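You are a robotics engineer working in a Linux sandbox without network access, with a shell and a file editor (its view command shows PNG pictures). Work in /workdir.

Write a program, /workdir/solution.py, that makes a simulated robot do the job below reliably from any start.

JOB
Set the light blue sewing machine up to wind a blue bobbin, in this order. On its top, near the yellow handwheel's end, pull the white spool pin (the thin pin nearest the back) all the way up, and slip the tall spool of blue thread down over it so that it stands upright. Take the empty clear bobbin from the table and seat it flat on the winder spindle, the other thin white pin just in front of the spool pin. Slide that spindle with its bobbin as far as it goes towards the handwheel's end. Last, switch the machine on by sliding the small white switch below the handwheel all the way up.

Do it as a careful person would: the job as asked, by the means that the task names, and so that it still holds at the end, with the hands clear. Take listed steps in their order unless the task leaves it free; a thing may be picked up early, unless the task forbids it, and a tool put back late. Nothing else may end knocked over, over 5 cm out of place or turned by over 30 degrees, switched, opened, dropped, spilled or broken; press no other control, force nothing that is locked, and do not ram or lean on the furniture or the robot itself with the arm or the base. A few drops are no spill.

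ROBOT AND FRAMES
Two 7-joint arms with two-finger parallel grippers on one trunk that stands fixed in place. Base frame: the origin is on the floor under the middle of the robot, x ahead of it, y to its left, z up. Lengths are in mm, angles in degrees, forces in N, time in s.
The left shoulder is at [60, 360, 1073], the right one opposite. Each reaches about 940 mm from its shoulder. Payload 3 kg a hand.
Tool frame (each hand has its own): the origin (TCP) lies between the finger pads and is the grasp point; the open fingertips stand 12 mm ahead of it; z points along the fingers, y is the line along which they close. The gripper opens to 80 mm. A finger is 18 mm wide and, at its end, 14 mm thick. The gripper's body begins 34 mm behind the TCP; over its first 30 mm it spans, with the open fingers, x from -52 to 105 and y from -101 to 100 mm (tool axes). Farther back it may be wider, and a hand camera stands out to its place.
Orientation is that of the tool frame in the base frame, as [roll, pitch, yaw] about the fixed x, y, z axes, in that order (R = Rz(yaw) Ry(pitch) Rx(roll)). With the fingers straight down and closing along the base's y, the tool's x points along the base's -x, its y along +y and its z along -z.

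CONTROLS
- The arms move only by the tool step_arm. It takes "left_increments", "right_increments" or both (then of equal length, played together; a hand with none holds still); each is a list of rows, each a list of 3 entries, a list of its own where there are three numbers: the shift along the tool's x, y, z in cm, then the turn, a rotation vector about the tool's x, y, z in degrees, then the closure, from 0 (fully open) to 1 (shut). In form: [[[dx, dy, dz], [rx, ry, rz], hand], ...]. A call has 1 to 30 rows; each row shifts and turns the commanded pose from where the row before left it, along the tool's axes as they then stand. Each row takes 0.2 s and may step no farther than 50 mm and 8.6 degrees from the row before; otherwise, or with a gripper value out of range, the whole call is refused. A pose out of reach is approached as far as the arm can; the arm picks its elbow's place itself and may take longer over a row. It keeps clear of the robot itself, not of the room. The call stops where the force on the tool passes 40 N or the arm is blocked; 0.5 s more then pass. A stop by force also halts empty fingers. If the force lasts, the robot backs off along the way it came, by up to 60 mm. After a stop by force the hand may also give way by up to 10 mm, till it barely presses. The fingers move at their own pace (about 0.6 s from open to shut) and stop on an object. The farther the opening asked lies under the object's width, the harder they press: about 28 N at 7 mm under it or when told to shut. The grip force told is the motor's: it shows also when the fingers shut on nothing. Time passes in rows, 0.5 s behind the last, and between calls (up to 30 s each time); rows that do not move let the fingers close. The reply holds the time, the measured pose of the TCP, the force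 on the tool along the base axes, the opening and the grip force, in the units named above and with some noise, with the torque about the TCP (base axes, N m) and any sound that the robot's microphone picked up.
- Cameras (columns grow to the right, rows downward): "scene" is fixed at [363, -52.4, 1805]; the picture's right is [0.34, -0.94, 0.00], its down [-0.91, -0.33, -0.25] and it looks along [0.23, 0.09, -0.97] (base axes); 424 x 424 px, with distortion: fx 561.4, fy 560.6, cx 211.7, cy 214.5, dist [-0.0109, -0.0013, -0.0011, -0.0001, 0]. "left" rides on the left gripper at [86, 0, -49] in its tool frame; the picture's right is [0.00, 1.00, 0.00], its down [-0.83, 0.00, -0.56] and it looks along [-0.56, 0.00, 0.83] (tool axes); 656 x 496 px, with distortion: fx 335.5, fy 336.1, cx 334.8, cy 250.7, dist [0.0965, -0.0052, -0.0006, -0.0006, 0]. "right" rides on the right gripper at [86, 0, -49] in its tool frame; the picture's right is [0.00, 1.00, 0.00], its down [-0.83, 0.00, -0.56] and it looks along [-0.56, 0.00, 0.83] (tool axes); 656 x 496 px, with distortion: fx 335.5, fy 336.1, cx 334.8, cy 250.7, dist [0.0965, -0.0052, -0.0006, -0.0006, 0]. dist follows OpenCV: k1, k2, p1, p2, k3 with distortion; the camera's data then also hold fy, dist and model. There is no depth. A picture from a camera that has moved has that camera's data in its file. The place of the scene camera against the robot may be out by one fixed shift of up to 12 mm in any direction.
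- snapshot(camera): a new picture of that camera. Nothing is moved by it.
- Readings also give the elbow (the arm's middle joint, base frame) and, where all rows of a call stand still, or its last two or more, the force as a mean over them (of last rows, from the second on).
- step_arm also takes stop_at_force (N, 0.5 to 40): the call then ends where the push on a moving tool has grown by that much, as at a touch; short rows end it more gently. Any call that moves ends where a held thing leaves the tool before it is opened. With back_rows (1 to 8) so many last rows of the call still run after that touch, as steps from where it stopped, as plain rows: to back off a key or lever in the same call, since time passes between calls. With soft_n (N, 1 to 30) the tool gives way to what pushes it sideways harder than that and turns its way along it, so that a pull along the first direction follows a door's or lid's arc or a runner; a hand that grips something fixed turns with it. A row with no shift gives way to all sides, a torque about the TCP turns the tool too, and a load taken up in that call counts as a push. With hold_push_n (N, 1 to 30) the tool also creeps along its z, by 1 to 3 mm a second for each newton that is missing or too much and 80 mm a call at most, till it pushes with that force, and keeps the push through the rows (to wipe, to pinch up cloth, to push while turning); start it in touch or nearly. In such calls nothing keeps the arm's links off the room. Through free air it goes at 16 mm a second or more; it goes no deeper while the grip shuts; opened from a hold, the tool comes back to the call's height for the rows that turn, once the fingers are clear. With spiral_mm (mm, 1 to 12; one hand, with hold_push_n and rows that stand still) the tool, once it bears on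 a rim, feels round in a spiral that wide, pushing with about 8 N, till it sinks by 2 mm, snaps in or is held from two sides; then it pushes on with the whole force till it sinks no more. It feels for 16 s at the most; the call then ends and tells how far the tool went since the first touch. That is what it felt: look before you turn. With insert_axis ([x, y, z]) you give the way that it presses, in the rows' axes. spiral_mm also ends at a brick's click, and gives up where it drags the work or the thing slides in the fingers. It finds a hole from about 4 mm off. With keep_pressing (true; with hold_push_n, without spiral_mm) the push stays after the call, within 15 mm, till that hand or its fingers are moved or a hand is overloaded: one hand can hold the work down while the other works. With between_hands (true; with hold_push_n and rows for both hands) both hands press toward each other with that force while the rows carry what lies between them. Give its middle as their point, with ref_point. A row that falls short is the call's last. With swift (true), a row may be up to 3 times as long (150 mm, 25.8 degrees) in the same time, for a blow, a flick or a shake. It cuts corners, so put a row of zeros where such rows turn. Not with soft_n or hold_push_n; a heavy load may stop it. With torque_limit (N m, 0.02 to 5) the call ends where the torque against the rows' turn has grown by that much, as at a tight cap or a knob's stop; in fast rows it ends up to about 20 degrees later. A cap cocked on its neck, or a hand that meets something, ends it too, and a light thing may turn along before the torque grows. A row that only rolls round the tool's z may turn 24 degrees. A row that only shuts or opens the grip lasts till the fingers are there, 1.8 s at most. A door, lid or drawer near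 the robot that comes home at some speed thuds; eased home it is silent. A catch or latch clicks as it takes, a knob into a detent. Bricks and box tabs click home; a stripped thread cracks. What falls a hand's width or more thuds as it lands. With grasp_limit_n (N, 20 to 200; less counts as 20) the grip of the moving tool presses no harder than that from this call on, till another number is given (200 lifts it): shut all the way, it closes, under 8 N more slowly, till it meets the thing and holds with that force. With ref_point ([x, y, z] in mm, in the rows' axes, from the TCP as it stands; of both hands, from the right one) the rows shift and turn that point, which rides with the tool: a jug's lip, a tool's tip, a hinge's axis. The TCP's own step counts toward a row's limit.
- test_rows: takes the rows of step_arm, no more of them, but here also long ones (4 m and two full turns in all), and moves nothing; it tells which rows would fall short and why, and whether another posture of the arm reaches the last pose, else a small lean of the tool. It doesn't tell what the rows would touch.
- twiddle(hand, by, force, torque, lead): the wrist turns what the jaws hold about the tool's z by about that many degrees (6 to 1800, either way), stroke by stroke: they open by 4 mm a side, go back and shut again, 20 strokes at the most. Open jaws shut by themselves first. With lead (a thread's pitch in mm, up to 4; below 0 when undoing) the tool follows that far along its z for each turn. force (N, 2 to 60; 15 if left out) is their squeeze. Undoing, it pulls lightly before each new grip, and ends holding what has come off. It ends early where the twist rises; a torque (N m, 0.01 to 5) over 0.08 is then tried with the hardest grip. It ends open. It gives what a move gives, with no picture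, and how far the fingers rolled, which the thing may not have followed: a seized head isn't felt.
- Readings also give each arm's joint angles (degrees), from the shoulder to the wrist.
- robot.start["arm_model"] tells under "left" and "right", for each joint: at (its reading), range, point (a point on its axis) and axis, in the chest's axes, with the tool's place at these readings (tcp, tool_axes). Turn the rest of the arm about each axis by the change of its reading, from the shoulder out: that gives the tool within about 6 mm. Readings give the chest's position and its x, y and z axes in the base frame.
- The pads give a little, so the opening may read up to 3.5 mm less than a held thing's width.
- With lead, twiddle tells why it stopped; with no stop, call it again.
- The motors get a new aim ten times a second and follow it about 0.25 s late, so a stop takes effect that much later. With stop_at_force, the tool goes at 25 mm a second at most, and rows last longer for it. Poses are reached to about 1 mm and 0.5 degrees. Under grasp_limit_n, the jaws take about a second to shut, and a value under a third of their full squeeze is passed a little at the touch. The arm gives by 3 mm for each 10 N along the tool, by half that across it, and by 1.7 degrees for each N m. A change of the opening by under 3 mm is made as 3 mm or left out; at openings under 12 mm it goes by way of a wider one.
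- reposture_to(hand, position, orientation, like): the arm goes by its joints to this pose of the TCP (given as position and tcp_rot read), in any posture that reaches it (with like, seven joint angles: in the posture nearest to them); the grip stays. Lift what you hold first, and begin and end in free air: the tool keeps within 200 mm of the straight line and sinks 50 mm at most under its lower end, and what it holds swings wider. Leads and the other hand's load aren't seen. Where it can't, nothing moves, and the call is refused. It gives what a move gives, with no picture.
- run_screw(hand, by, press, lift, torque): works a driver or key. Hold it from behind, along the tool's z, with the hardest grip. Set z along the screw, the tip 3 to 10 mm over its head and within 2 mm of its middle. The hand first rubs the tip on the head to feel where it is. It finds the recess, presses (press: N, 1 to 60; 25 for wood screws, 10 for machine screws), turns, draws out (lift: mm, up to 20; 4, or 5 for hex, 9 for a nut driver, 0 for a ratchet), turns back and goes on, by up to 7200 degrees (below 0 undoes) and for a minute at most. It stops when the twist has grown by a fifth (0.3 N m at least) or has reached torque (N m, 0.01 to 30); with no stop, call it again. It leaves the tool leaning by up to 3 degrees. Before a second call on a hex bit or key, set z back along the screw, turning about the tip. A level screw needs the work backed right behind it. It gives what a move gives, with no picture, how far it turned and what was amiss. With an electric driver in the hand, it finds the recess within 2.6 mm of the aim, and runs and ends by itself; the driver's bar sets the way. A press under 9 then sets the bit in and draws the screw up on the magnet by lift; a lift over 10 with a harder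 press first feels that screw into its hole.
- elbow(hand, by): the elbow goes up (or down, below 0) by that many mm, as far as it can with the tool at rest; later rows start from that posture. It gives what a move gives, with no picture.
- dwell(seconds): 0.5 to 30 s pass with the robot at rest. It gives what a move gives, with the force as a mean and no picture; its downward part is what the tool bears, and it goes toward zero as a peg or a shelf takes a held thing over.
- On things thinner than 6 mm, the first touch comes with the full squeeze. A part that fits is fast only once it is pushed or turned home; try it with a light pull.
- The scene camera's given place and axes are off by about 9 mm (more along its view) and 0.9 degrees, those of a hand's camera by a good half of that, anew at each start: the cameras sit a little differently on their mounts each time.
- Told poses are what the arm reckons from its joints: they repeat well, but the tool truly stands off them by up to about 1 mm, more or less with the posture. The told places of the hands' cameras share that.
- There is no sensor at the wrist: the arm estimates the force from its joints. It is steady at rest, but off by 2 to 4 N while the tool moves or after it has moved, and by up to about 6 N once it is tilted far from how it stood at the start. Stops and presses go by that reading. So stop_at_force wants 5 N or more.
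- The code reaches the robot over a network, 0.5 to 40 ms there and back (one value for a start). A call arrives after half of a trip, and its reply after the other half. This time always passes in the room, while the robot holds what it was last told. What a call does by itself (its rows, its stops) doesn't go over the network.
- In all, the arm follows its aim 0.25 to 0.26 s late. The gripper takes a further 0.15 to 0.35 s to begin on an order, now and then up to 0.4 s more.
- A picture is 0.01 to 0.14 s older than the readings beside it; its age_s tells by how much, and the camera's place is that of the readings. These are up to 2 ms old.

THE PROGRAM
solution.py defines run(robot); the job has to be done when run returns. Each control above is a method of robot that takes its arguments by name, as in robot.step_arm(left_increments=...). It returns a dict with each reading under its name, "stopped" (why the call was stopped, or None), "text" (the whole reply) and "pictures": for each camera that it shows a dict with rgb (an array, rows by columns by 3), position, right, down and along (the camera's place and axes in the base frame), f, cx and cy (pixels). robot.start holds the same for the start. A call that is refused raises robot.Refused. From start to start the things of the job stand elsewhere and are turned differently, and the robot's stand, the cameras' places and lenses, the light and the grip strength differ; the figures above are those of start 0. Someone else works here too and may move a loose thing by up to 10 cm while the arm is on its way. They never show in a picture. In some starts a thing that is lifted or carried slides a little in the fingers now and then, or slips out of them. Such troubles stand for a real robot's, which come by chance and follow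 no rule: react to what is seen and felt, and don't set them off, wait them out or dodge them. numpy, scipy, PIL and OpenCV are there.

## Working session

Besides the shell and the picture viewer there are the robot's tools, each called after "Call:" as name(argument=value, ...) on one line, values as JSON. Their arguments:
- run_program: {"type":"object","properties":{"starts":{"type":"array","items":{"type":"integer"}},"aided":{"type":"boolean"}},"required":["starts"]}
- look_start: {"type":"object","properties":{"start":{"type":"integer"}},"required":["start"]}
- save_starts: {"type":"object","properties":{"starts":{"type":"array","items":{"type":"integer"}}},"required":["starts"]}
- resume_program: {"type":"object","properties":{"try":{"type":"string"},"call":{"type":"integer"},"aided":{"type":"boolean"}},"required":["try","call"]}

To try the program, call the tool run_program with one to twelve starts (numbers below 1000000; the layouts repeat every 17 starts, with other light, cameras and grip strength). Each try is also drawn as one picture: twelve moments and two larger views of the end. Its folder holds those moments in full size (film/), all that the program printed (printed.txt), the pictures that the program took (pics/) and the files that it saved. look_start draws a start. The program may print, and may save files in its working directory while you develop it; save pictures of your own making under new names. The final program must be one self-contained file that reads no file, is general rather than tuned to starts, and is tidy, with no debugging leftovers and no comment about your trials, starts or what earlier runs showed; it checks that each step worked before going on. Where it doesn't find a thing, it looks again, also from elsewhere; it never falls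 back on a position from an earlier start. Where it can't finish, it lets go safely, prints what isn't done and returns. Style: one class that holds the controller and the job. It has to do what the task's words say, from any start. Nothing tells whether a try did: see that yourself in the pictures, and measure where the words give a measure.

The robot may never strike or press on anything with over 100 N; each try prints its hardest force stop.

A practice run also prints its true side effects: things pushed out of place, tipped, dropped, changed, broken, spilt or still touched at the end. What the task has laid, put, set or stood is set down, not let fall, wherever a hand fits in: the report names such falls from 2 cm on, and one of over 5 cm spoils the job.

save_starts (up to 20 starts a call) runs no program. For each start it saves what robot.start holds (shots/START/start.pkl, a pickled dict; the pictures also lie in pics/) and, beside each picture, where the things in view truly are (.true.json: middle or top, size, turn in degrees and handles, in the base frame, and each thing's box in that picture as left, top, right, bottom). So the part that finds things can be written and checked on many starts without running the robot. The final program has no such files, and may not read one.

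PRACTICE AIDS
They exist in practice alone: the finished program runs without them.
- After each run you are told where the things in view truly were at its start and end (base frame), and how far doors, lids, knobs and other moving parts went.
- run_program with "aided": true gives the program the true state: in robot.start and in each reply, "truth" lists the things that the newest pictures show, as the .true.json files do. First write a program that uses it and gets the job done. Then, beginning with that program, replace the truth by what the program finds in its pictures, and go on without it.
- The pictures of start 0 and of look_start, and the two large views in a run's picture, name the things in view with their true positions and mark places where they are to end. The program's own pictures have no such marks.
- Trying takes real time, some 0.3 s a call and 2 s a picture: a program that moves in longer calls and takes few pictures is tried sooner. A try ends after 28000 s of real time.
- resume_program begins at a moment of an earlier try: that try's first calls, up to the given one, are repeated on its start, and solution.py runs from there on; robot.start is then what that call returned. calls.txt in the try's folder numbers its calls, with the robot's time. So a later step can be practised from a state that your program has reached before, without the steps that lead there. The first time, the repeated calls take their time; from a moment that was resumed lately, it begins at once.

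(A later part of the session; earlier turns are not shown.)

```bash
cd /workdir && cat dev/p1_vision.py
```

```text
"""Sets a sewing machine up to wind a blue bobbin.

Every thing is found by laying a model of its outline over a hand camera's picture.
The right hand works the machine's controls, the left hand brings the spool and the bobbin.
Lengths are in mm, angles in degrees, forces in N.
"""
from collections import namedtuple
from itertools import product
from types import SimpleNamespace

import cv2
import numpy as np
from scipy.spatial import cKDTree
from scipy.spatial.transform import Rotation

UP = np.array([0.0, 0.0, 1.0])

# The machine's frame: origin at the spool pin's foot, x away from the handwheel, y to the front.
MACHINE_HEIGHT = 236.0
MACHINE_BOXES = np.array([[[-59, -26, -300], [214, 86, 46]], [[-85, -12, -300], [-59, 72, 0]]], float)
PIN_TOP, PIN_TRAVEL = 12.3, 32.0
SPINDLE = np.array([-20.0, 23.0, 0.0])
SPINDLE_SEAT, SPINDLE_TOP, WINDER_TRAVEL = 3.7, 20.9, 6.0
STOPPER = np.array([-45.0, 16.1, 0.0])
SWITCH = np.array([-57.2, 57.3, -133.3])
SWITCH_TRAVEL = 10.0
SPOOL_RADIUS, SPOOL_HEIGHT = 13.0, 44.0
BOBBIN_RADIUS, BOBBIN_HEIGHT = 10.05, 11.6

# The arm and its hand.
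SHOULDERS = {"left": np.array([60.0, 360.0, 1073.0]), "right": np.array([60.0, -360.0, 1073.0])}
PARKED = np.array([380.0, 0.0, 120.0])
CAMERA = np.array([86.0, 0.0, -49.0])
FINGER_TIP, FINGER_HALF_WIDTH, FULL_GAP = 12.0, 9.0, 80.0
WRIST_BEHIND, WRIST_ASIDE, EASY_STRETCH = 207.0, 88.0, 697.0
TILT_BACK, TILT_AHEAD = -45, 30  # Beyond these tilts the hand's body or its camera meets the table.
GRIP_PLAY = 12.0

# An ink is the mix of red, green and blue that rises across an outline, from inside to outside.
DARK = (0.33, 0.33, 0.33)
BRIGHT = (-0.33, -0.33, -0.33)
WHITE_ON_BLUE = (-1.0, 0.0, 1.0)
CLEAR = (-0.6, 0.0, -0.4)
THREAD = (0.6, 0.6, -0.4)
ANY = (0.0, 0.0, 0.0)
CLEAR_SCORE = 0.52

# A convex piece of a model. One with no ink isn't looked for; a solid one hides those listed later.
Part = namedtuple("Part", "points ink solid", defaults=(None, True))
Outline = namedtuple("Outline", "index first second share pixels normals")
# A loose round thing as seen: top is the direction of its axis, UP where it stands.
Sighting = namedtuple("Sighting", "kind centre top score", defaults=(UP, 0.0))
# How the hand takes a thing: back is how far it stays behind the thing's middle, width what the fingers span.
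Grip = namedtuple("Grip", "heading tilt back width")


# ---------------------------------------------------------------- geometry

def turn(rotation_vector):
    return cv2.Rodrigues(np.radians(np.asarray(rotation_vector, float)))[0]


def tool_axes(heading, tilt=0.0):
    """Fingers down and leaning towards the heading, with the camera behind them."""
    return turn(heading * UP) @ turn([0, 180 - tilt, 0])


def bearing(vector):
    return np.degrees(np.arctan2(vector[1], vector[0]))


def level(heading):
    return turn(heading * UP)[:, 0]


def lathe(foot, *profile):
    """Points of a body turned about the upright through foot, from (radius, height) pairs."""
    angles = np.linspace(0, 2 * np.pi, 40, endpoint=False)
    ring = np.c_[np.cos(angles), np.sin(angles), np.zeros_like(angles)]
    return np.vstack([foot + radius * ring + height * UP for radius, height in profile])


def box(xs, ys, zs):
    return np.array(list(product(xs, ys, zs)), float)


def placed(parts, origin, axes=np.eye(3)):
    return [part._replace(points=part.points @ axes.T + origin) for part in parts]


# ---------------------------------------------------------------- models

def finger_parts(gap):
    """The side of the fingertips that faces the camera, in the tool frame."""
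    parts = []
    for side in (-1, 1):
        inner, pad, seam, outer = side * (gap / 2 + np.array([-1.0, 2.6, 9.2, 13.8]))
        parts += [Part(box([8.6], [inner, pad], [-8, 12])),
                  Part(box([8.6], [inner, outer], [-9, -5.8])),
                  Part(box([8.6], [seam + side * 3.5, outer + side], [-9, 12])),
                  Part(box([8.6], [inner, seam], [-6.5, 9.85]), DARK, False),
                  Part(box([8.6], [seam, outer], [-6.5, 9.85]), ANY, False)]
    return parts


def finger_covers(gap):
    """What the fingers hide of the picture, in the tool frame."""
    covers = []
    for side in (-1, 1):
        covers.append(box([-9, 9], side * (gap / 2 + np.array([1.8, 14])), [-7, 10.3]))
        covers.append(np.vstack([box([-9, 9], side * (gap / 2 + np.array([9, 16])), [-6]),
                                 box([-11, 11], side * (gap / 2 + np.array([16, 27])), [-34])]))
    return covers


def stopper_parts():
    return [Part(lathe(STOPPER, (6.3, 6.8), (7.47, 8), (7.47, 11.4), (6.3, 12.6)), WHITE_ON_BLUE),
            Part(lathe(STOPPER, (3.4, 0), (3.4, 6.8)))]


def spindle_parts(slide=0.0):
    foot = SPINDLE - [slide, 0, 0]
    return [Part(lathe(foot, (2.7, 3.4), (2.7, SPINDLE_TOP - 1), (1.7, SPINDLE_TOP)), WHITE_ON_BLUE),
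            Part(lathe(foot, (5.97, 2.8), (5.97, 3.4)), WHITE_ON_BLUE)]


def pin_parts(lift=0.0):
    top = PIN_TOP + lift
    return [Part(lathe(0, (2.7, top - 7.7), (2.7, top - 1), (1.7, top)), WHITE_ON_BLUE),
            Part(lathe(0, (2.25, 0), (2.25, top - 7.7)), WHITE_ON_BLUE),
            Part(lathe(0, (5.87, 0.1)), DARK)]


def pin_tip_parts(lift):
    """The pin's tip as it shows in the spool's dark hole."""
    return [Part(lathe(0, (2.7, PIN_TOP + lift - 1), (1.7, PIN_TOP + lift)), BRIGHT)]


def switch_parts(travel=0.0):
    knob = box([-6.4, 0], [-5, 5], [travel - 5, travel + 5])
    plate = box([0], [-8, 8], [-9.1, 18.9])
    return [Part(knob + SWITCH, BRIGHT), Part(plate + SWITCH, DARK)]


def spool_parts():
    """A spool about its middle, with the end that is seen at +z."""
    end, neck = SPOOL_HEIGHT / 2, SPOOL_HEIGHT / 2 - 2.6
    return [Part(lathe(0, (4, end)), DARK, False),
            Part(lathe(0, (12.95, neck), (12.95, end - 0.2)), ANY),
            Part(lathe(0, (12, -neck), (12, neck)), THREAD),
            Part(lathe(0, (12.95, 0.2 - end), (12.95, -neck)), ANY)]


def bobbin_parts():
    """A bobbin about its middle: two flanges that can be seen through."""
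    return [Part(lathe(0, (BOBBIN_RADIUS, side * 4.75), (BOBBIN_RADIUS, side * 5.3)), CLEAR, False)
            for side in (1, -1)]


def wound_bobbin_parts():
    upper, lower = (part._replace(ink=ANY, solid=True) for part in bobbin_parts())
    return [Part(lathe(0, (3, 5.5)), DARK, False), upper, Part(lathe(0, (8.4, -4.75), (8.4, 4.75)), DARK), lower]


def loaded_spindle_parts(slide=0.0, raised=0.0):
    """The spindle's tip, and the bobbin on it, raised by so much off its seat."""
    seat = SPINDLE + [-slide, 0, SPINDLE_SEAT]
    top = SPINDLE_TOP - SPINDLE_SEAT
    return ([Part(lathe(seat, (2.7, BOBBIN_HEIGHT + 1), (2.7, top - 1), (1.7, top)), ANY, False)]
            + placed(bobbin_parts(), seat + (BOBBIN_HEIGHT / 2 + raised) * UP))


def hand_points(gap):
    """The underside of the hand with its camera and wrist, in the tool frame."""
    across, middle = np.arange(-102, 103, 12), np.arange(-18, 19, 9)
    fingers = np.outer([-1, 1], gap / 2 + np.array([0, 7, 14])).ravel()
    return np.vstack([box([-9, 0, 9], fingers, [-6, FINGER_TIP]),
                      box([-11, 11], [-gap / 2 - 24, gap / 2 + 24], [-22]),
                      box([-20, 0, 20], across, [-34]), box([-30, 30], across, [-70]),
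                      box([-52, -38], middle, [-44]), box([-52], middle, [-74]),
                      box([76], middle, [-60]), box([97], middle, [-48]), box([110], middle, [-68]),
                      lathe(0, (55, -120), (60, -200))])


# ---------------------------------------------------------------- pictures

def make_view(picture):
    axes = np.array([picture["right"], picture["down"], picture["along"]], float).T
    left, _, right = np.linalg.svd(axes)
    lens = np.array([[picture["f"], 0, picture["cx"]],
                     [0, picture.get("fy", picture["f"]), picture["cy"]], [0, 0, 1]], float)
    return SimpleNamespace(eye=np.array(picture["position"], float), axes=left @ right, lens=lens,
                           dist=np.array(picture.get("dist", np.zeros(5)), float),
                           rgb=cv2.GaussianBlur(np.asarray(picture["rgb"], np.float32), (0, 0), 0.7),
                           fields={}, covers=[])


def project(view, points):
    local = (points - view.eye) @ view.axes
    x, y = (local[..., k] / np.maximum(local[..., 2], 1) for k in (0, 1))
    k1, k2, p1, p2, k3 = view.dist
    r2 = np.minimum(x * x + y * y, 4)
    gain = 1 + r2 * (k1 + r2 * (k2 + r2 * k3))
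    bent = np.stack([x * gain + 2 * p1 * x * y + p2 * (r2 + 2 * x * x),
                     y * gain + 2 * p2 * x * y + p1 * (r2 + 2 * y * y)], -1)
    return bent * np.diag(view.lens)[:2] + view.lens[:2, 2]


def onto_plane(view, pixel, point, normal=UP):
    """Where the ray through a pixel meets a plane."""
    flat = cv2.undistortPointsIter(np.array(pixel, float).reshape(1, 1, 2), view.lens, view.dist,
                                   None, None, (cv2.TERM_CRITERIA_COUNT, 20, 0))
    ray = view.axes @ np.append(flat.ravel(), 1)
    return view.eye + ray * ((point - view.eye) @ normal) / (ray @ normal)


def in_picture(view, pixels, margin=4):
    size = np.array(view.rgb.shape[1::-1])
    return np.all((pixels > margin) & (pixels < size - margin), -1)


def sample(image, pixels):
    grid = np.asarray(pixels, np.float32).reshape(-1, pixels.shape[-2], 2)
    values = cv2.remap(image, grid, None, cv2.INTER_CUBIC, borderMode=cv2.BORDER_REPLICATE)
    return values.reshape(*pixels.shape[:-1], -1)


def hull_of(pixels):
    """Corner indices and outward side normals of the convex hull."""
    corners = cv2.convexHull(pixels.astype(np.float32), returnPoints=False)[:, 0]
    sides = pixels[np.roll(corners, -1)] - pixels[corners]
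    lengths = np.maximum(np.linalg.norm(sides, axis=1), 1e-9)
    return corners, lengths, np.c_[sides[:, 1], -sides[:, 0]] / lengths[:, None]


def cover_of(view, points):
    """The sides of the convex patch that the points hide in the picture, as normals and offsets."""
    uv = project(view, points)
    corners, _, normals = hull_of(uv)
    return normals, (uv[corners] * normals).sum(1)


def uncovered(view, pixels, covers, margin):
    seen = in_picture(view, pixels)
    for normals, offsets in covers:
        seen &= (pixels @ normals.T - offsets).max(1) > margin
    return seen


def outlines(view, parts):
    """Points every two pixels along the visible outline of each inked part."""
    covers, found = list(view.covers), []
    for index, part in enumerate(parts):
        uv = project(view, part.points)
        corners, lengths, normals = hull_of(uv)
        if part.ink:
            ends = np.cumsum(lengths)
            steps = np.arange(1, ends[-1], max(2, ends[-1] / 300))
            side = np.searchsorted(ends, steps)
            share = (1 - (ends[side] - steps) / lengths[side])[:, None]
            first, second = corners[side], np.roll(corners, -1)[side]
            pixels = uv[first] + share * (uv[second] - uv[first])
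            seen = uncovered(view, pixels, covers, 1.5)
            if seen.any():
                found.append(Outline(index, *(a[seen] for a in (first, second, share, pixels, normals[side]))))
        if part.solid:
            covers.append((normals, (uv[corners] * normals).sum(1)))
    return found


def direction_field(view, ink):
    """Direction of the picture's edges, of length near 1 at any clear edge (doubled angles for ANY)."""
    if ink not in view.fields:
        smooth = cv2.GaussianBlur(view.rgb, (0, 0), 1.0)
        gx, gy = (cv2.Sobel(smooth, cv2.CV_32F, *order, scale=1 / 8) for order in ((1, 0), (0, 1)))
        if ink == ANY:
            field = np.dstack([(gx * gx - gy * gy).mean(2), (2 * gx * gy).mean(2)])
            field /= ((gx * gx + gy * gy).mean(2) + 6)[..., None]
        else:
            field = np.dstack([gx @ np.float32(ink), gy @ np.float32(ink)])
            field /= np.linalg.norm(field, axis=2, keepdims=True) + 1.5
        view.fields[ink] = field
    return view.fields[ink]


def agreement(view, parts, radius=0):
    """How well the outline suits the picture (1 at best), for each shift of up to radius pixels."""
    size = 2 * radius + 1
    total, count = np.zeros((size, size), np.float32), 0
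    for line in outlines(view, parts):
        ink, (nx, ny) = parts[line.index].ink, line.normals.T
        wanted = np.c_[nx * nx - ny * ny, 2 * nx * ny] if ink == ANY else line.normals
        spots = np.round(line.pixels).astype(int)
        low, high = spots.min(0), spots.max(0) + 1
        stencil = np.zeros((*(high - low)[::-1], 2), np.float32)
        np.add.at(stencil, tuple((spots - low).T[::-1]), wanted)
        window = cv2.warpAffine(direction_field(view, ink), np.c_[np.eye(2), radius - low],
                                (high - low + 2 * radius).tolist(), flags=cv2.INTER_NEAREST)
        total += cv2.matchTemplate(window, stencil, cv2.TM_CCORR)
        count += len(spots)
    return total / max(count, 25)


def score(view, parts):
    return float(agreement(view, parts)[0, 0])


def best_shift(view, parts, anchor, within, normal=UP):
    """Score and length of the shift along a plane that lays the parts best on the picture."""
    radius = int(np.ceil(within * view.lens[0, 0] / max((anchor - view.eye) @ view.axes[:, 2], 50)))
    _, value, _, spot = cv2.minMaxLoc(agreement(view, parts, radius))
    return value, onto_plane(view, project(view, anchor) + spot - radius, anchor, normal) - anchor


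def square(centre, extent, step):
    return centre + box(*[np.arange(-extent, extent + 1, step)] * 2, [0])


def candidates(view, parts_at, centre, extent, most, tile=30):
    """The likeliest spots for a model on the level square round centre, best first."""
    found, spots = [], square(centre, extent, tile)
    for spot in spots[in_picture(view, project(view, spots), 0)]:
        parts = parts_at(spot)
        value, shift = best_shift(view, parts, parts[0].points.mean(0), 0.65 * tile)
        found.append((value, spot + shift))
    places = []
    for _, spot in sorted(found, key=lambda item: -item[0]):
        if len(places) < most and all(np.linalg.norm(spot - other) > 8 for other in places):
            places.append(spot)
    return places


def edge_offsets(view, line, ink, reach):
    """Distance along each normal to the strongest edge within reach, and whether there is one."""
    steps = np.arange(-reach - 1, reach + 1.1, 0.5)
    rays = line.pixels[:, None] + line.normals[:, None] * steps[:, None]
    along = line.normals[:, None, ::-1] * [1, -1]
    profile = sum(sample(view.rgb, rays + k * along) for k in (-1, 0, 1)) / 3
    slope = profile[:, 2:] - profile[:, :-2]
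    slope = np.sqrt((slope ** 2).mean(2)) if ink == ANY else slope @ ink
    before, middle, after, steps = slope[:, :-2], slope[:, 1:-1], slope[:, 2:], steps[2:-2]
    peaks = np.where((middle >= before) & (middle > after), middle, 0)
    best = np.arange(len(peaks)), np.argmax(peaks * np.exp(-0.5 * (steps / reach) ** 2), 1)
    bend = np.minimum(before[best] - 2 * middle[best] + after[best], -1e-6)
    return steps[best[1]] + 0.25 * (before[best] - after[best]) / bend, peaks[best] > 2


def fit(view, model, guess, spread, reaches=(5, 3, 2, 1.5)):
    """The parameters near the guess that put the model's outline on the edges, and their score."""
    guess, spread = np.array(guess, float), np.array(spread, float)
    values = guess.copy()
    for reach in reaches:
        parts = model(values)
        lines = outlines(view, parts)
        if not lines:
            return guess, 0.0
        edges = [edge_offsets(view, line, parts[line.index].ink, reach) for line in lines]
        offsets, valid = (np.concatenate(column) for column in zip(*edges))

        def advance(trial):
            moved, shifts = model(trial), []
            for line in lines:
                uv = project(view, moved[line.index].points)
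                pixels = uv[line.first] + line.share * (uv[line.second] - uv[line.first])
                shifts.append(((pixels - line.pixels) * line.normals).sum(1))
            return np.concatenate(shifts)

        slopes = np.stack([advance(values + 0.01 * unit) / 0.01 for unit in np.eye(len(values))], 1)
        step = np.zeros_like(values)
        for width in (1.0, 0.5, 0.3, 0.3):
            weights = valid / (1 + ((offsets - slopes @ step) / (width * reach)) ** 2)
            step = np.linalg.solve(slopes.T @ (slopes * weights[:, None]) + np.diag(spread ** -2),
                                   slopes.T @ (weights * offsets) + (guess - values) / spread ** 2)
        values += step
    return values, score(view, model(values))
```

```bash
cd /workdir && sed -n 1,420p dev/p2_job.py
```

```text
def blue_patch(view):
    """The middle pixel of the largest light blue patch, or None."""
    pixels = view.rgb.reshape(-1, 3)
    grey = np.median(pixels[pixels.sum(1) > np.median(pixels.sum(1))], 0)
    red, green, blue = np.moveaxis(view.rgb / grey, 2, 0)
    mask = ((blue > 1.2 * red) & (green > 1.08 * red) & (blue > 0.75)).astype(np.uint8)
    mask = cv2.morphologyEx(mask, cv2.MORPH_CLOSE, np.ones((5, 5), np.uint8))
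    _, _, stats, middles = cv2.connectedComponentsWithStats(mask)
    areas = stats[1:, cv2.CC_STAT_AREA]
    return middles[1 + np.argmax(areas)] if areas.size and areas.max() > 1000 else None


def has_edges(view, pixels):
    """Whether there is a sharper edge near each pixel than the table's own grain shows."""
    smooth = np.log(cv2.GaussianBlur(view.rgb, (0, 0), 1.0) + 20)
    gx, gy = (cv2.Sobel(smooth, cv2.CV_32F, *order, scale=1 / 8) for order in ((1, 0), (0, 1)))
    strength = cv2.dilate(np.hypot(gx, gy).max(2), np.ones((5, 5), np.uint8))
    return sample(strength, pixels)[:, 0] > 0.045


# ---------------------------------------------------------------- loose things

def is_lying(sighting):
    return abs(sighting.top[2]) < 0.5


def seen_axes(view, sighting):
    """The thing's axes, with z at the end and x at the side that face the camera."""
    sight = view.eye - sighting.centre
    end = np.copysign(1, sight @ sighting.top) * sighting.top
    across = np.cross(end, sight) / np.linalg.norm(np.cross(end, sight))
    return np.c_[np.cross(across, end), across, end]


def seen_parts(view, sighting):
    return placed(sighting.kind.parts, sighting.centre, seen_axes(view, sighting))


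def shows_end_and_side(view, sighting):
    sight = view.eye - sighting.centre
    return 0.35 < abs(sight @ sighting.top) / np.linalg.norm(sight) < 0.93


def ring_colour(view, sighting, radius, height, spread):
    """The colour on an arc round the thing's axis that spreads from the side facing the camera."""
    angles = np.radians(np.linspace(-spread, spread, 15))
    arc = np.c_[radius * np.cos(angles), radius * np.sin(angles), np.full_like(angles, height)]
    return np.median(sample(view.rgb, project(view, sighting.centre + arc @ seen_axes(view, sighting).T)), 0)


def has_blue_thread(view, sighting):
    red, green, blue = ring_colour(view, sighting, 12, -10, 50) / np.median(view.rgb, (0, 1))
    return blue > 1.4 * red and blue > 1.2 * green


def has_no_thread(view, sighting):
    around = ring_colour(view, sighting, 19, -BOBBIN_HEIGHT / 2, 180)
    return (ring_colour(view, sighting, 7.5, -2.8, 50) / around).min() > 0.7


def label_end(view, sighting):
    """The direction of the spool's end that bears the yellow label."""
    red, _, blue = ring_colour(view, sighting, 7.5, SPOOL_HEIGHT / 2, 180) / np.median(view.rgb, (0, 1))
    return seen_axes(view, sighting)[:, 2] * (1 if blue < 0.7 * red else -1)


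def locate(view, guess):
    """The thing as it is seen near the guess, on the same level."""
    parts = placed(seen_parts(view, guess), -guess.centre)
    _, shift = best_shift(view, placed(parts, guess.centre), guess.centre, 8)
    values, value = fit(view, lambda v: placed(parts, v[:3], turn(v[3] * UP)),
                        [*(guess.centre + shift), 0], [3, 3, 0.3, 10 if is_lying(guess) else 0.1])
    whole = in_picture(view, project(view, values[:3]), 20) and uncovered(
        view, project(view, values[None, :3]), view.covers, 5)[0]
    return Sighting(guess.kind, values[:3], turn(values[3] * UP) @ guess.top, value if whole else 0.0)


def seek(view, kind, middle, top, most):
    """The likeliest sightings of a kind of thing that rests on the table round middle with its axis along top."""
    centre = middle + (kind.height / 2 if top[2] else kind.radius) * UP
    spots = candidates(view, lambda spot: seen_parts(view, Sighting(kind, spot, top)), centre, 210, most)
    return [locate(view, Sighting(kind, spot, top)) for spot in spots]


def grip_pose(sighting, grip):
    """The hand's pose on a thing; on a low one the fingertips are just over the table."""
    kind, tilt = sighting.kind, np.radians(grip.tilt)
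    tips = FINGER_TIP * np.cos(tilt) + FINGER_HALF_WIDTH * abs(np.sin(tilt)) + 1
    height = tips - kind.radius if is_lying(sighting) else max(tips, kind.grip_height) - kind.height / 2
    return sighting.centre + height * UP - grip.back * level(grip.heading), tool_axes(grip.heading, grip.tilt)


def righting_grips(sighting):
    """The grips on a lying thing from which the hand's whole range of tilt stands it up."""
    width = 2 * sighting.kind.radius
    ends = [sighting.top] if sighting.kind is SPOOL else [sighting.top, -sighting.top]
    return [Grip(bearing(side * end), tilt, 0, width) for end in ends for side, tilt in ((1, TILT_BACK), (-1, TILT_AHEAD))]


def any_grips(sighting):
    """The grips that at least serve to carry a thing elsewhere."""
    kind = sighting.kind
    if is_lying(sighting):
        spans = [(bearing(turn(angle * UP) @ sighting.top), kind.height if angle % 180 else 2 * kind.radius)
                 for angle in (0, 90, 180, 270)]
    else:
        spans = [(heading, 2 * kind.radius) for heading in range(-170, 71, 10)]
    return [Grip(heading, tilt, back, width)
            for (heading, width), tilt, back in product(spans, range(TILT_BACK, TILT_AHEAD + 1, 15), (0, 4, 8))]


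# Each kind that is mounted has a post, a seat under it, and the hand's heading there.
SPOOL = SimpleNamespace(name="blue spool", parts=spool_parts(), radius=SPOOL_RADIUS, height=SPOOL_HEIGHT,
                        is_wanted=has_blue_thread, grip_height=28.0, heading=-35.0,
                        tip=(PIN_TOP + PIN_TRAVEL) * UP, seat=np.zeros(3))
BOBBIN = SimpleNamespace(name="empty bobbin", parts=bobbin_parts(), radius=BOBBIN_RADIUS, height=BOBBIN_HEIGHT,
                         is_wanted=has_no_thread, grip_height=13.0, heading=-20.0,
                         tip=SPINDLE + SPINDLE_TOP * UP, seat=SPINDLE + SPINDLE_SEAT * UP)
WOUND_BOBBIN = SimpleNamespace(name="wound bobbin", parts=wound_bobbin_parts(), radius=BOBBIN_RADIUS,
                               height=BOBBIN_HEIGHT)


# ---------------------------------------------------------------- the controller and the job

class BobbinWinding:
    """Drives both arms through the job. A step that goes wrong raises RuntimeError and is tried anew."""

    def __init__(self, robot):
        self.robot, self.state = robot, robot.start
        self.aims = {hand: self.pose(hand)[0] for hand in SHOULDERS}
        self.opening = dict.fromkeys(SHOULDERS, FULL_GAP)
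        self.camera_errors = {hand: [] for hand in SHOULDERS}
        self.origin, self.yaw = None, 0.0
        self.lift = self.slide = 0.0
        self.spool_on = self.bobbin_on = False
        self.others, self.clutter = [], cKDTree(np.empty((0, 2)))
        self.load, self.last_held = None, {}

    # ---- arms

    def pose(self, hand):
        angles = self.state[hand + "_tcp_rot"]
        return (np.array(self.state[hand + "_position"], float),
                Rotation.from_euler("xyz", angles, degrees=True).as_matrix())

    def gap(self, hand):
        return self.state[hand + "_finger_gap"]

    def check_load(self):
        if self.load:
            kind = self.load.kind
            self.last_held[kind.name] = self.pose("left")[0]
            if self.gap("left") < self.load.grip.width - 6:
                self.load = None
                raise RuntimeError(f"the {kind.name} slipped out")

    def drive(self, hand, position, axes, stride, **options):
        """Goes straight towards a pose in rows of at most stride; tells whether the arm was stopped."""
        start, start_axes = self.aims[hand], self.pose(hand)[1]
        shift, length = position - start, np.linalg.norm(position - start)
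        twist = np.zeros(3) if axes is None else Rotation.from_matrix(start_axes.T @ axes).as_rotvec(degrees=True)
        count = int(np.ceil(max(length / stride, np.linalg.norm(twist) / 6, 1)))
        rows = [[(shift @ start_axes @ turn(twist * k / count) / count / 10).tolist(), (twist / count).tolist(),
                 1 - self.opening[hand] / FULL_GAP] for k in range(count)]
        for first in range(0, count, 30):
            self.state = self.robot.step_arm(**{hand + "_increments": rows[first:first + 30]}, **options)
            if self.state["stopped"]:
                break

        # The arm lands with some scatter, so a short move corrects the aim only in part.
        reached = self.pose(hand)[0]
        if self.state["stopped"]:
            position = start + shift * ((reached - start) @ shift) / max(length ** 2, 1e-6)
        rough = length > 25 or np.linalg.norm(reached - position) > 4
        self.aims[hand] = position + (reached - position) * (1 if rough else 0.3)
        self.check_load()
        return bool(self.state["stopped"])

    def move(self, hand, position, axes=None, stride=35.0):
        """Goes to a pose through free air."""
        if self.drive(hand, position, axes, stride):
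            raise RuntimeError(f"the {hand} arm was stopped: {self.state['stopped']}")
        if np.linalg.norm(self.pose(hand)[0] - position) > 12:
            raise RuntimeError(f"the {hand} arm can't reach its aim")

    def settle(self, hand, position, axes):
        """Moves, and makes up for what the arm falls short by."""
        for _ in range(3):
            self.move(hand, position, axes, 15.0)
            if np.linalg.norm(self.pose(hand)[0] - position) < 0.5:
                break

    def feel(self, hand, position, force, stride=2.0, axes=None):
        """Goes slowly towards a position; tells whether it met something with that force."""
        return self.drive(hand, position, axes, stride, stop_at_force=force)

    def shift(self, hand, offset, stride=10.0):
        self.move(hand, self.aims[hand] + offset, None, stride)

    def rise(self, hand, height):
        if self.aims[hand][2] < height - 3:
            self.shift(hand, (height - self.aims[hand][2]) * UP, 25.0)

    def open_to(self, hand, opening):
        self.opening[hand] = opening
        self.shift(hand, np.zeros(3))

    def park(self, hand):
        """Takes the hand up, then back in front of its shoulder."""
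        if self.origin is not None:
            self.rise(hand, self.origin[2] + 110)
        self.opening[hand] = FULL_GAP
        self.move(hand, SHOULDERS[hand] + PARKED, tool_axes(0))

    def reaches(self, hand, position, axes):
        """Whether the arm takes this pose with ease."""
        wrist = position - WRIST_BEHIND * axes[:, 2] - SHOULDERS[hand]
        stretch = np.hypot(wrist @ axes[:, 2], np.linalg.norm(np.cross(wrist, axes[:, 2])) - WRIST_ASIDE)
        return stretch < EASY_STRETCH and -171 < bearing(-axes[:, 0]) < min(bearing(wrist) + 105, 71)

    def least_tilt(self, hand, position, heading):
        """How far the fingers must lean towards the heading to reach the position."""
        return next((tilt for tilt in range(40) if self.reaches(hand, position, tool_axes(heading, tilt))), 40)

    # ---- cameras

    def snap(self, hand):
        """A picture from the hand's camera at rest, with the camera's place in the tool frame."""
        self.state = self.robot.dwell(seconds=0.5)
        self.check_load()
        view = make_view(self.robot.snapshot(camera=hand)["pictures"][hand])
        position, axes = self.pose(hand)
        view.eye, view.axes = (view.eye - position) @ axes, axes.T @ view.axes
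        return view

    def calibrate(self, hand):
        """Finds the camera's error from the open fingers, seen against three backgrounds."""
        views = []
        for heading in (-30, 30, 0):
            self.move(hand, SHOULDERS[hand] + PARKED, tool_axes(heading))
            views.append(self.snap(hand))
        merged = SimpleNamespace(**vars(views[0]))
        merged.fields = {ink: np.mean([direction_field(view, ink) for view in views], 0) for ink in (DARK, ANY)}
        fingers, along = finger_parts(self.gap(hand)), merged.axes[:, 2]
        tries = [(*best_shift(merged, placed(fingers, depth), depth, 18, along), depth)
                 for depth in np.outer(np.arange(-27, 28, 1.5), along)]
        _, shift, depth = max(tries, key=lambda item: item[0])
        for view in views:
            self.note_camera_error(hand, view, depth + shift)
        if not self.camera_errors[hand]:
            raise RuntimeError(f"the {hand} camera doesn't show its fingers")

    def note_camera_error(self, hand, view, guess):
        fingers = finger_parts(self.gap(hand))
        error, value = fit(view, lambda v: placed(fingers, v[:3], turn(v[3:])),
                           [*guess, 0, 0, 0], [3, 3, 3, 0.3, 0.3, 0.5])
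        if value > 0.6:
            self.camera_errors[hand].append(error)

    def look(self, hand):
        """A view from the hand's camera in the base frame, with the camera's place corrected."""
        view = self.snap(hand)
        position, axes = self.pose(hand)
        if self.gap(hand) > FULL_GAP - 2:
            self.note_camera_error(hand, view, np.median(self.camera_errors[hand], 0)[:3])
        error = np.median(self.camera_errors[hand], 0)
        undo = axes @ turn(error[3:]).T
        view.eye, view.axes = position + undo @ (view.eye - error[:3]), undo @ view.axes
        view.covers = [cover_of(view, position + cover @ axes.T) for cover in finger_covers(self.gap(hand))]
        return view

    # ---- the machine

    def on_machine(self, point):
        return self.origin + turn(self.yaw * UP) @ point

    def top_parts(self, view, values, slide):
        """The machine's top for the values of its origin and its turn, the nearest post first."""
        origin, axes = values[:3], turn(values[3:])
        spool = [Part(lathe(0, (SPOOL_RADIUS + 1, 0), (SPOOL_RADIUS + 1, SPOOL_HEIGHT)))]
        posts = [(STOPPER, stopper_parts()),
                 (SPINDLE, loaded_spindle_parts(slide) if self.bobbin_on else spindle_parts(slide)),
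                 (np.zeros(3), spool if self.spool_on else pin_parts(self.lift))]
        posts.sort(key=lambda post: np.linalg.norm(view.eye - self.on_machine(post[0])))
        return placed([part for _, parts in posts for part in parts], origin, axes)

    def measure_machine(self, view, within=6.0):
        """Corrects the machine's place from a view; tells whether it was seen near the old one."""
        guess = np.array([*self.origin, 0, 0, self.yaw])
        tries = [(*best_shift(view, self.top_parts(view, guess, slide), self.on_machine(SPINDLE), within), slide)
                 for slide in (0.0, WINDER_TRAVEL)]
        _, shift, slide = max(tries, key=lambda item: item[0])
        guess[:3] += shift
        values, value = fit(view, lambda v: self.top_parts(view, v, slide), guess,
                            [3, 3, 2, 0.3, 0.3, 1], (8, 5, 3, 2, 1.5))
        if value > 0.45:
            self.origin, self.yaw, self.slide = values[:3], values[5], slide
        return value > 0.45

    def search_view(self, view, around):
        """Seeks the spool pin and the stopper at their distance from each other."""
        pins = candidates(view, lambda spot: placed(pin_parts(self.lift), spot), around, 180, 5)
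        stoppers = candidates(view, lambda spot: placed(stopper_parts(), spot - STOPPER), around, 180, 8)
        best = (0.55, None)
        for pin, stopper in product(pins, stoppers):
            scale = np.linalg.norm(STOPPER) / max(np.linalg.norm(stopper - pin), 1)
            if 0.7 < scale < 1.3:
                yaw = (bearing(stopper - pin) - bearing(STOPPER) + 180) % 360 - 180
                parts = stopper_parts() + spindle_parts() + pin_parts(self.lift)
                values, value = fit(view, lambda v: placed(parts, v[:3], turn(v[3] * UP)),
                                    [*(view.eye + (pin - view.eye) * scale), yaw], [20, 20, 20, 10], (8, 5, 3, 2, 1.5))
                best = max(best, (value, values), key=lambda item: item[0])
        if best[1] is not None:
            self.origin, self.yaw = best[1][:3], best[1][3]
        return best[1] is not None

    def find_machine(self):
        """Looks from above where the scene camera shows light blue, then round about."""
        scene = make_view(self.robot.snapshot(camera="scene")["pictures"]["scene"])
        patch, ahead = blue_patch(scene), SHOULDERS["right"] + [640, 200, -110]
        middle = ahead if patch is None else onto_plane(scene, patch, ahead)
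        for offset in ([0, 0], [-90, 0], [0, -120], [0, 120], [80, 0], [-90, -240], [-90, 240]):
            around = middle + [offset[0] - 80, offset[1] - 20, 0]
            self.move("right", around + [-50, 0, 200], tool_axes(0))
            if self.search_view(self.look("right"), around):
                return
        raise RuntimeError("the sewing machine wasn't found")

    def hover(self, hand, point, heading):
        """Takes the hand to a point over the machine."""
        position, heading = self.on_machine(point), self.yaw + heading
        self.rise(hand, position[2])
        self.move(hand, position, tool_axes(heading, self.least_tilt(hand, position, heading)))

    def view_of_machine(self, hand):
        """A view in which the machine's place was measured."""
        view = self.look(hand)
        if not self.measure_machine(view) and not self.measure_machine(view, 110):
            raise RuntimeError("the machine's top isn't seen where it was")
        return view

    def read_travel(self, view, parts_at, full):
        """How far along its travel a sliding part stands, given its parts at any travel, and the score."""
        def model(values):
            return placed(parts_at(values[0]), self.origin, turn(self.yaw * UP))
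        guess = max(np.linspace(0, full, 33), key=lambda travel: score(view, model([travel])))
        values, value = fit(view, model, [guess], [1])
        return values[0], value

    # ---- the table

    def on_table(self, x, y):
        return self.on_machine([x, y, -MACHINE_HEIGHT])

    def room(self, points, things):
        """How far each point is from the machine and from the things."""
        local = (points - self.origin) @ turn(self.yaw * UP)
        distances = [np.maximum(low - local, local - high).max(-1) for low, high in MACHINE_BOXES]
        for kind, centre, top, _ in things:
            along = (points - centre) @ top
            aside = np.sqrt(abs(((points - centre) ** 2).sum(-1) - along ** 2))
            distances.append(np.maximum(aside - kind.radius, abs(along) - kind.height / 2))
        return np.min(distances, 0)

    def in_sight(self, points, eye, things, margin=0.0):
        rays = points + np.multiply.outer(np.linspace(0, 1, 25) ** 2, eye - points)
        return self.room(rays, things).min(0) > margin

    def hindrance(self, position, axes, opening):
        """0 for a pose of the left hand with ample room round it, infinite for one that it can't take."""
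        if not self.reaches("left", position, axes):
            return np.inf
        points = position + hand_points(opening) @ axes.T
        room = self.room(points, self.others).min()
        low = points[points[:, 2] < self.on_table(0, 0)[2] + 35, :2]
        weights = np.where(np.linalg.norm(low - position[:2], axis=1) > opening / 2 + 20, 5, 0.5)
        crowding = weights @ (self.clutter.query(low)[0] < 10)
        return 10 * max(0, 6 - room) + max(0, 20 - room) + crowding if room > 1 else np.inf

    def cross(self, position, heading, tilt):
        """Takes the left hand up, across and down to a pose; over the machine, if anything is in the way."""
        start, axes = self.pose("left")
        angles = np.linspace((bearing(-axes[:, 0]), np.degrees(np.arcsin(-axes[2, 0]))), (heading, tilt), 9)
        path, high = np.linspace(start, position, 9), self.origin[2] + 110
        path[:, 2] = max(min(start[2], high), position[2])
        room = [self.room(point + hand_points(self.opening["left"]) @ tool_axes(*pair).T, self.others).min()
                for point, pair in zip(path, angles)]
        if min(room) < min(20, room[0], room[-1]) - 1:
            path[:, 2] = max(high, position[2])
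        self.rise("left", path[0, 2])
        for k in (4, 8) if np.ptp(angles[:, 0]) > 120 else (8,):
            if self.drive("left", path[k], tool_axes(*angles[k]), 35.0):
                raise RuntimeError(f"the left arm was stopped: {self.state['stopped']}")
        if np.linalg.norm(self.pose("left")[0] - position) > 3:
            self.move("left", position, tool_axes(heading, tilt))

    def scan(self, middle, height, wanted=None):
        """Looks at the table round middle, notes what is there, and returns the sightings of the wanted kind."""
        self.opening["left"] = FULL_GAP
        self.cross(middle + [-0.25 * height, 0, height], 0, 0)
        return self.read_table(self.look("left"), middle, wanted)

    def read_table(self, view, middle, wanted):
        things, found = [], []
        for kind in (SPOOL, BOBBIN, WOUND_BOBBIN):
            seen = seek(view, kind, middle, UP, 8)
            if kind is wanted and kind.name in self.last_held:
                for heading in range(0, 180, 15):
                    seen += seek(view, kind, middle, level(heading), 2)
            for sighting in sorted(seen, key=lambda item: -item.score):
                if sighting.score > 0.4 and self.in_sight(sighting.centre, view.eye, things):
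                    if kind is wanted and shows_end_and_side(view, sighting) and kind.is_wanted(view, sighting):
                        turned = kind is SPOOL and is_lying(sighting)
                        found.append(sighting._replace(top=label_end(view, sighting)) if turned else sighting)
                    if sighting.score > CLEAR_SCORE:
                        things.append(sighting)
        spots = square(middle, 240, 6)
        spots = spots[uncovered(view, project(view, spots), view.covers, 8)]
```

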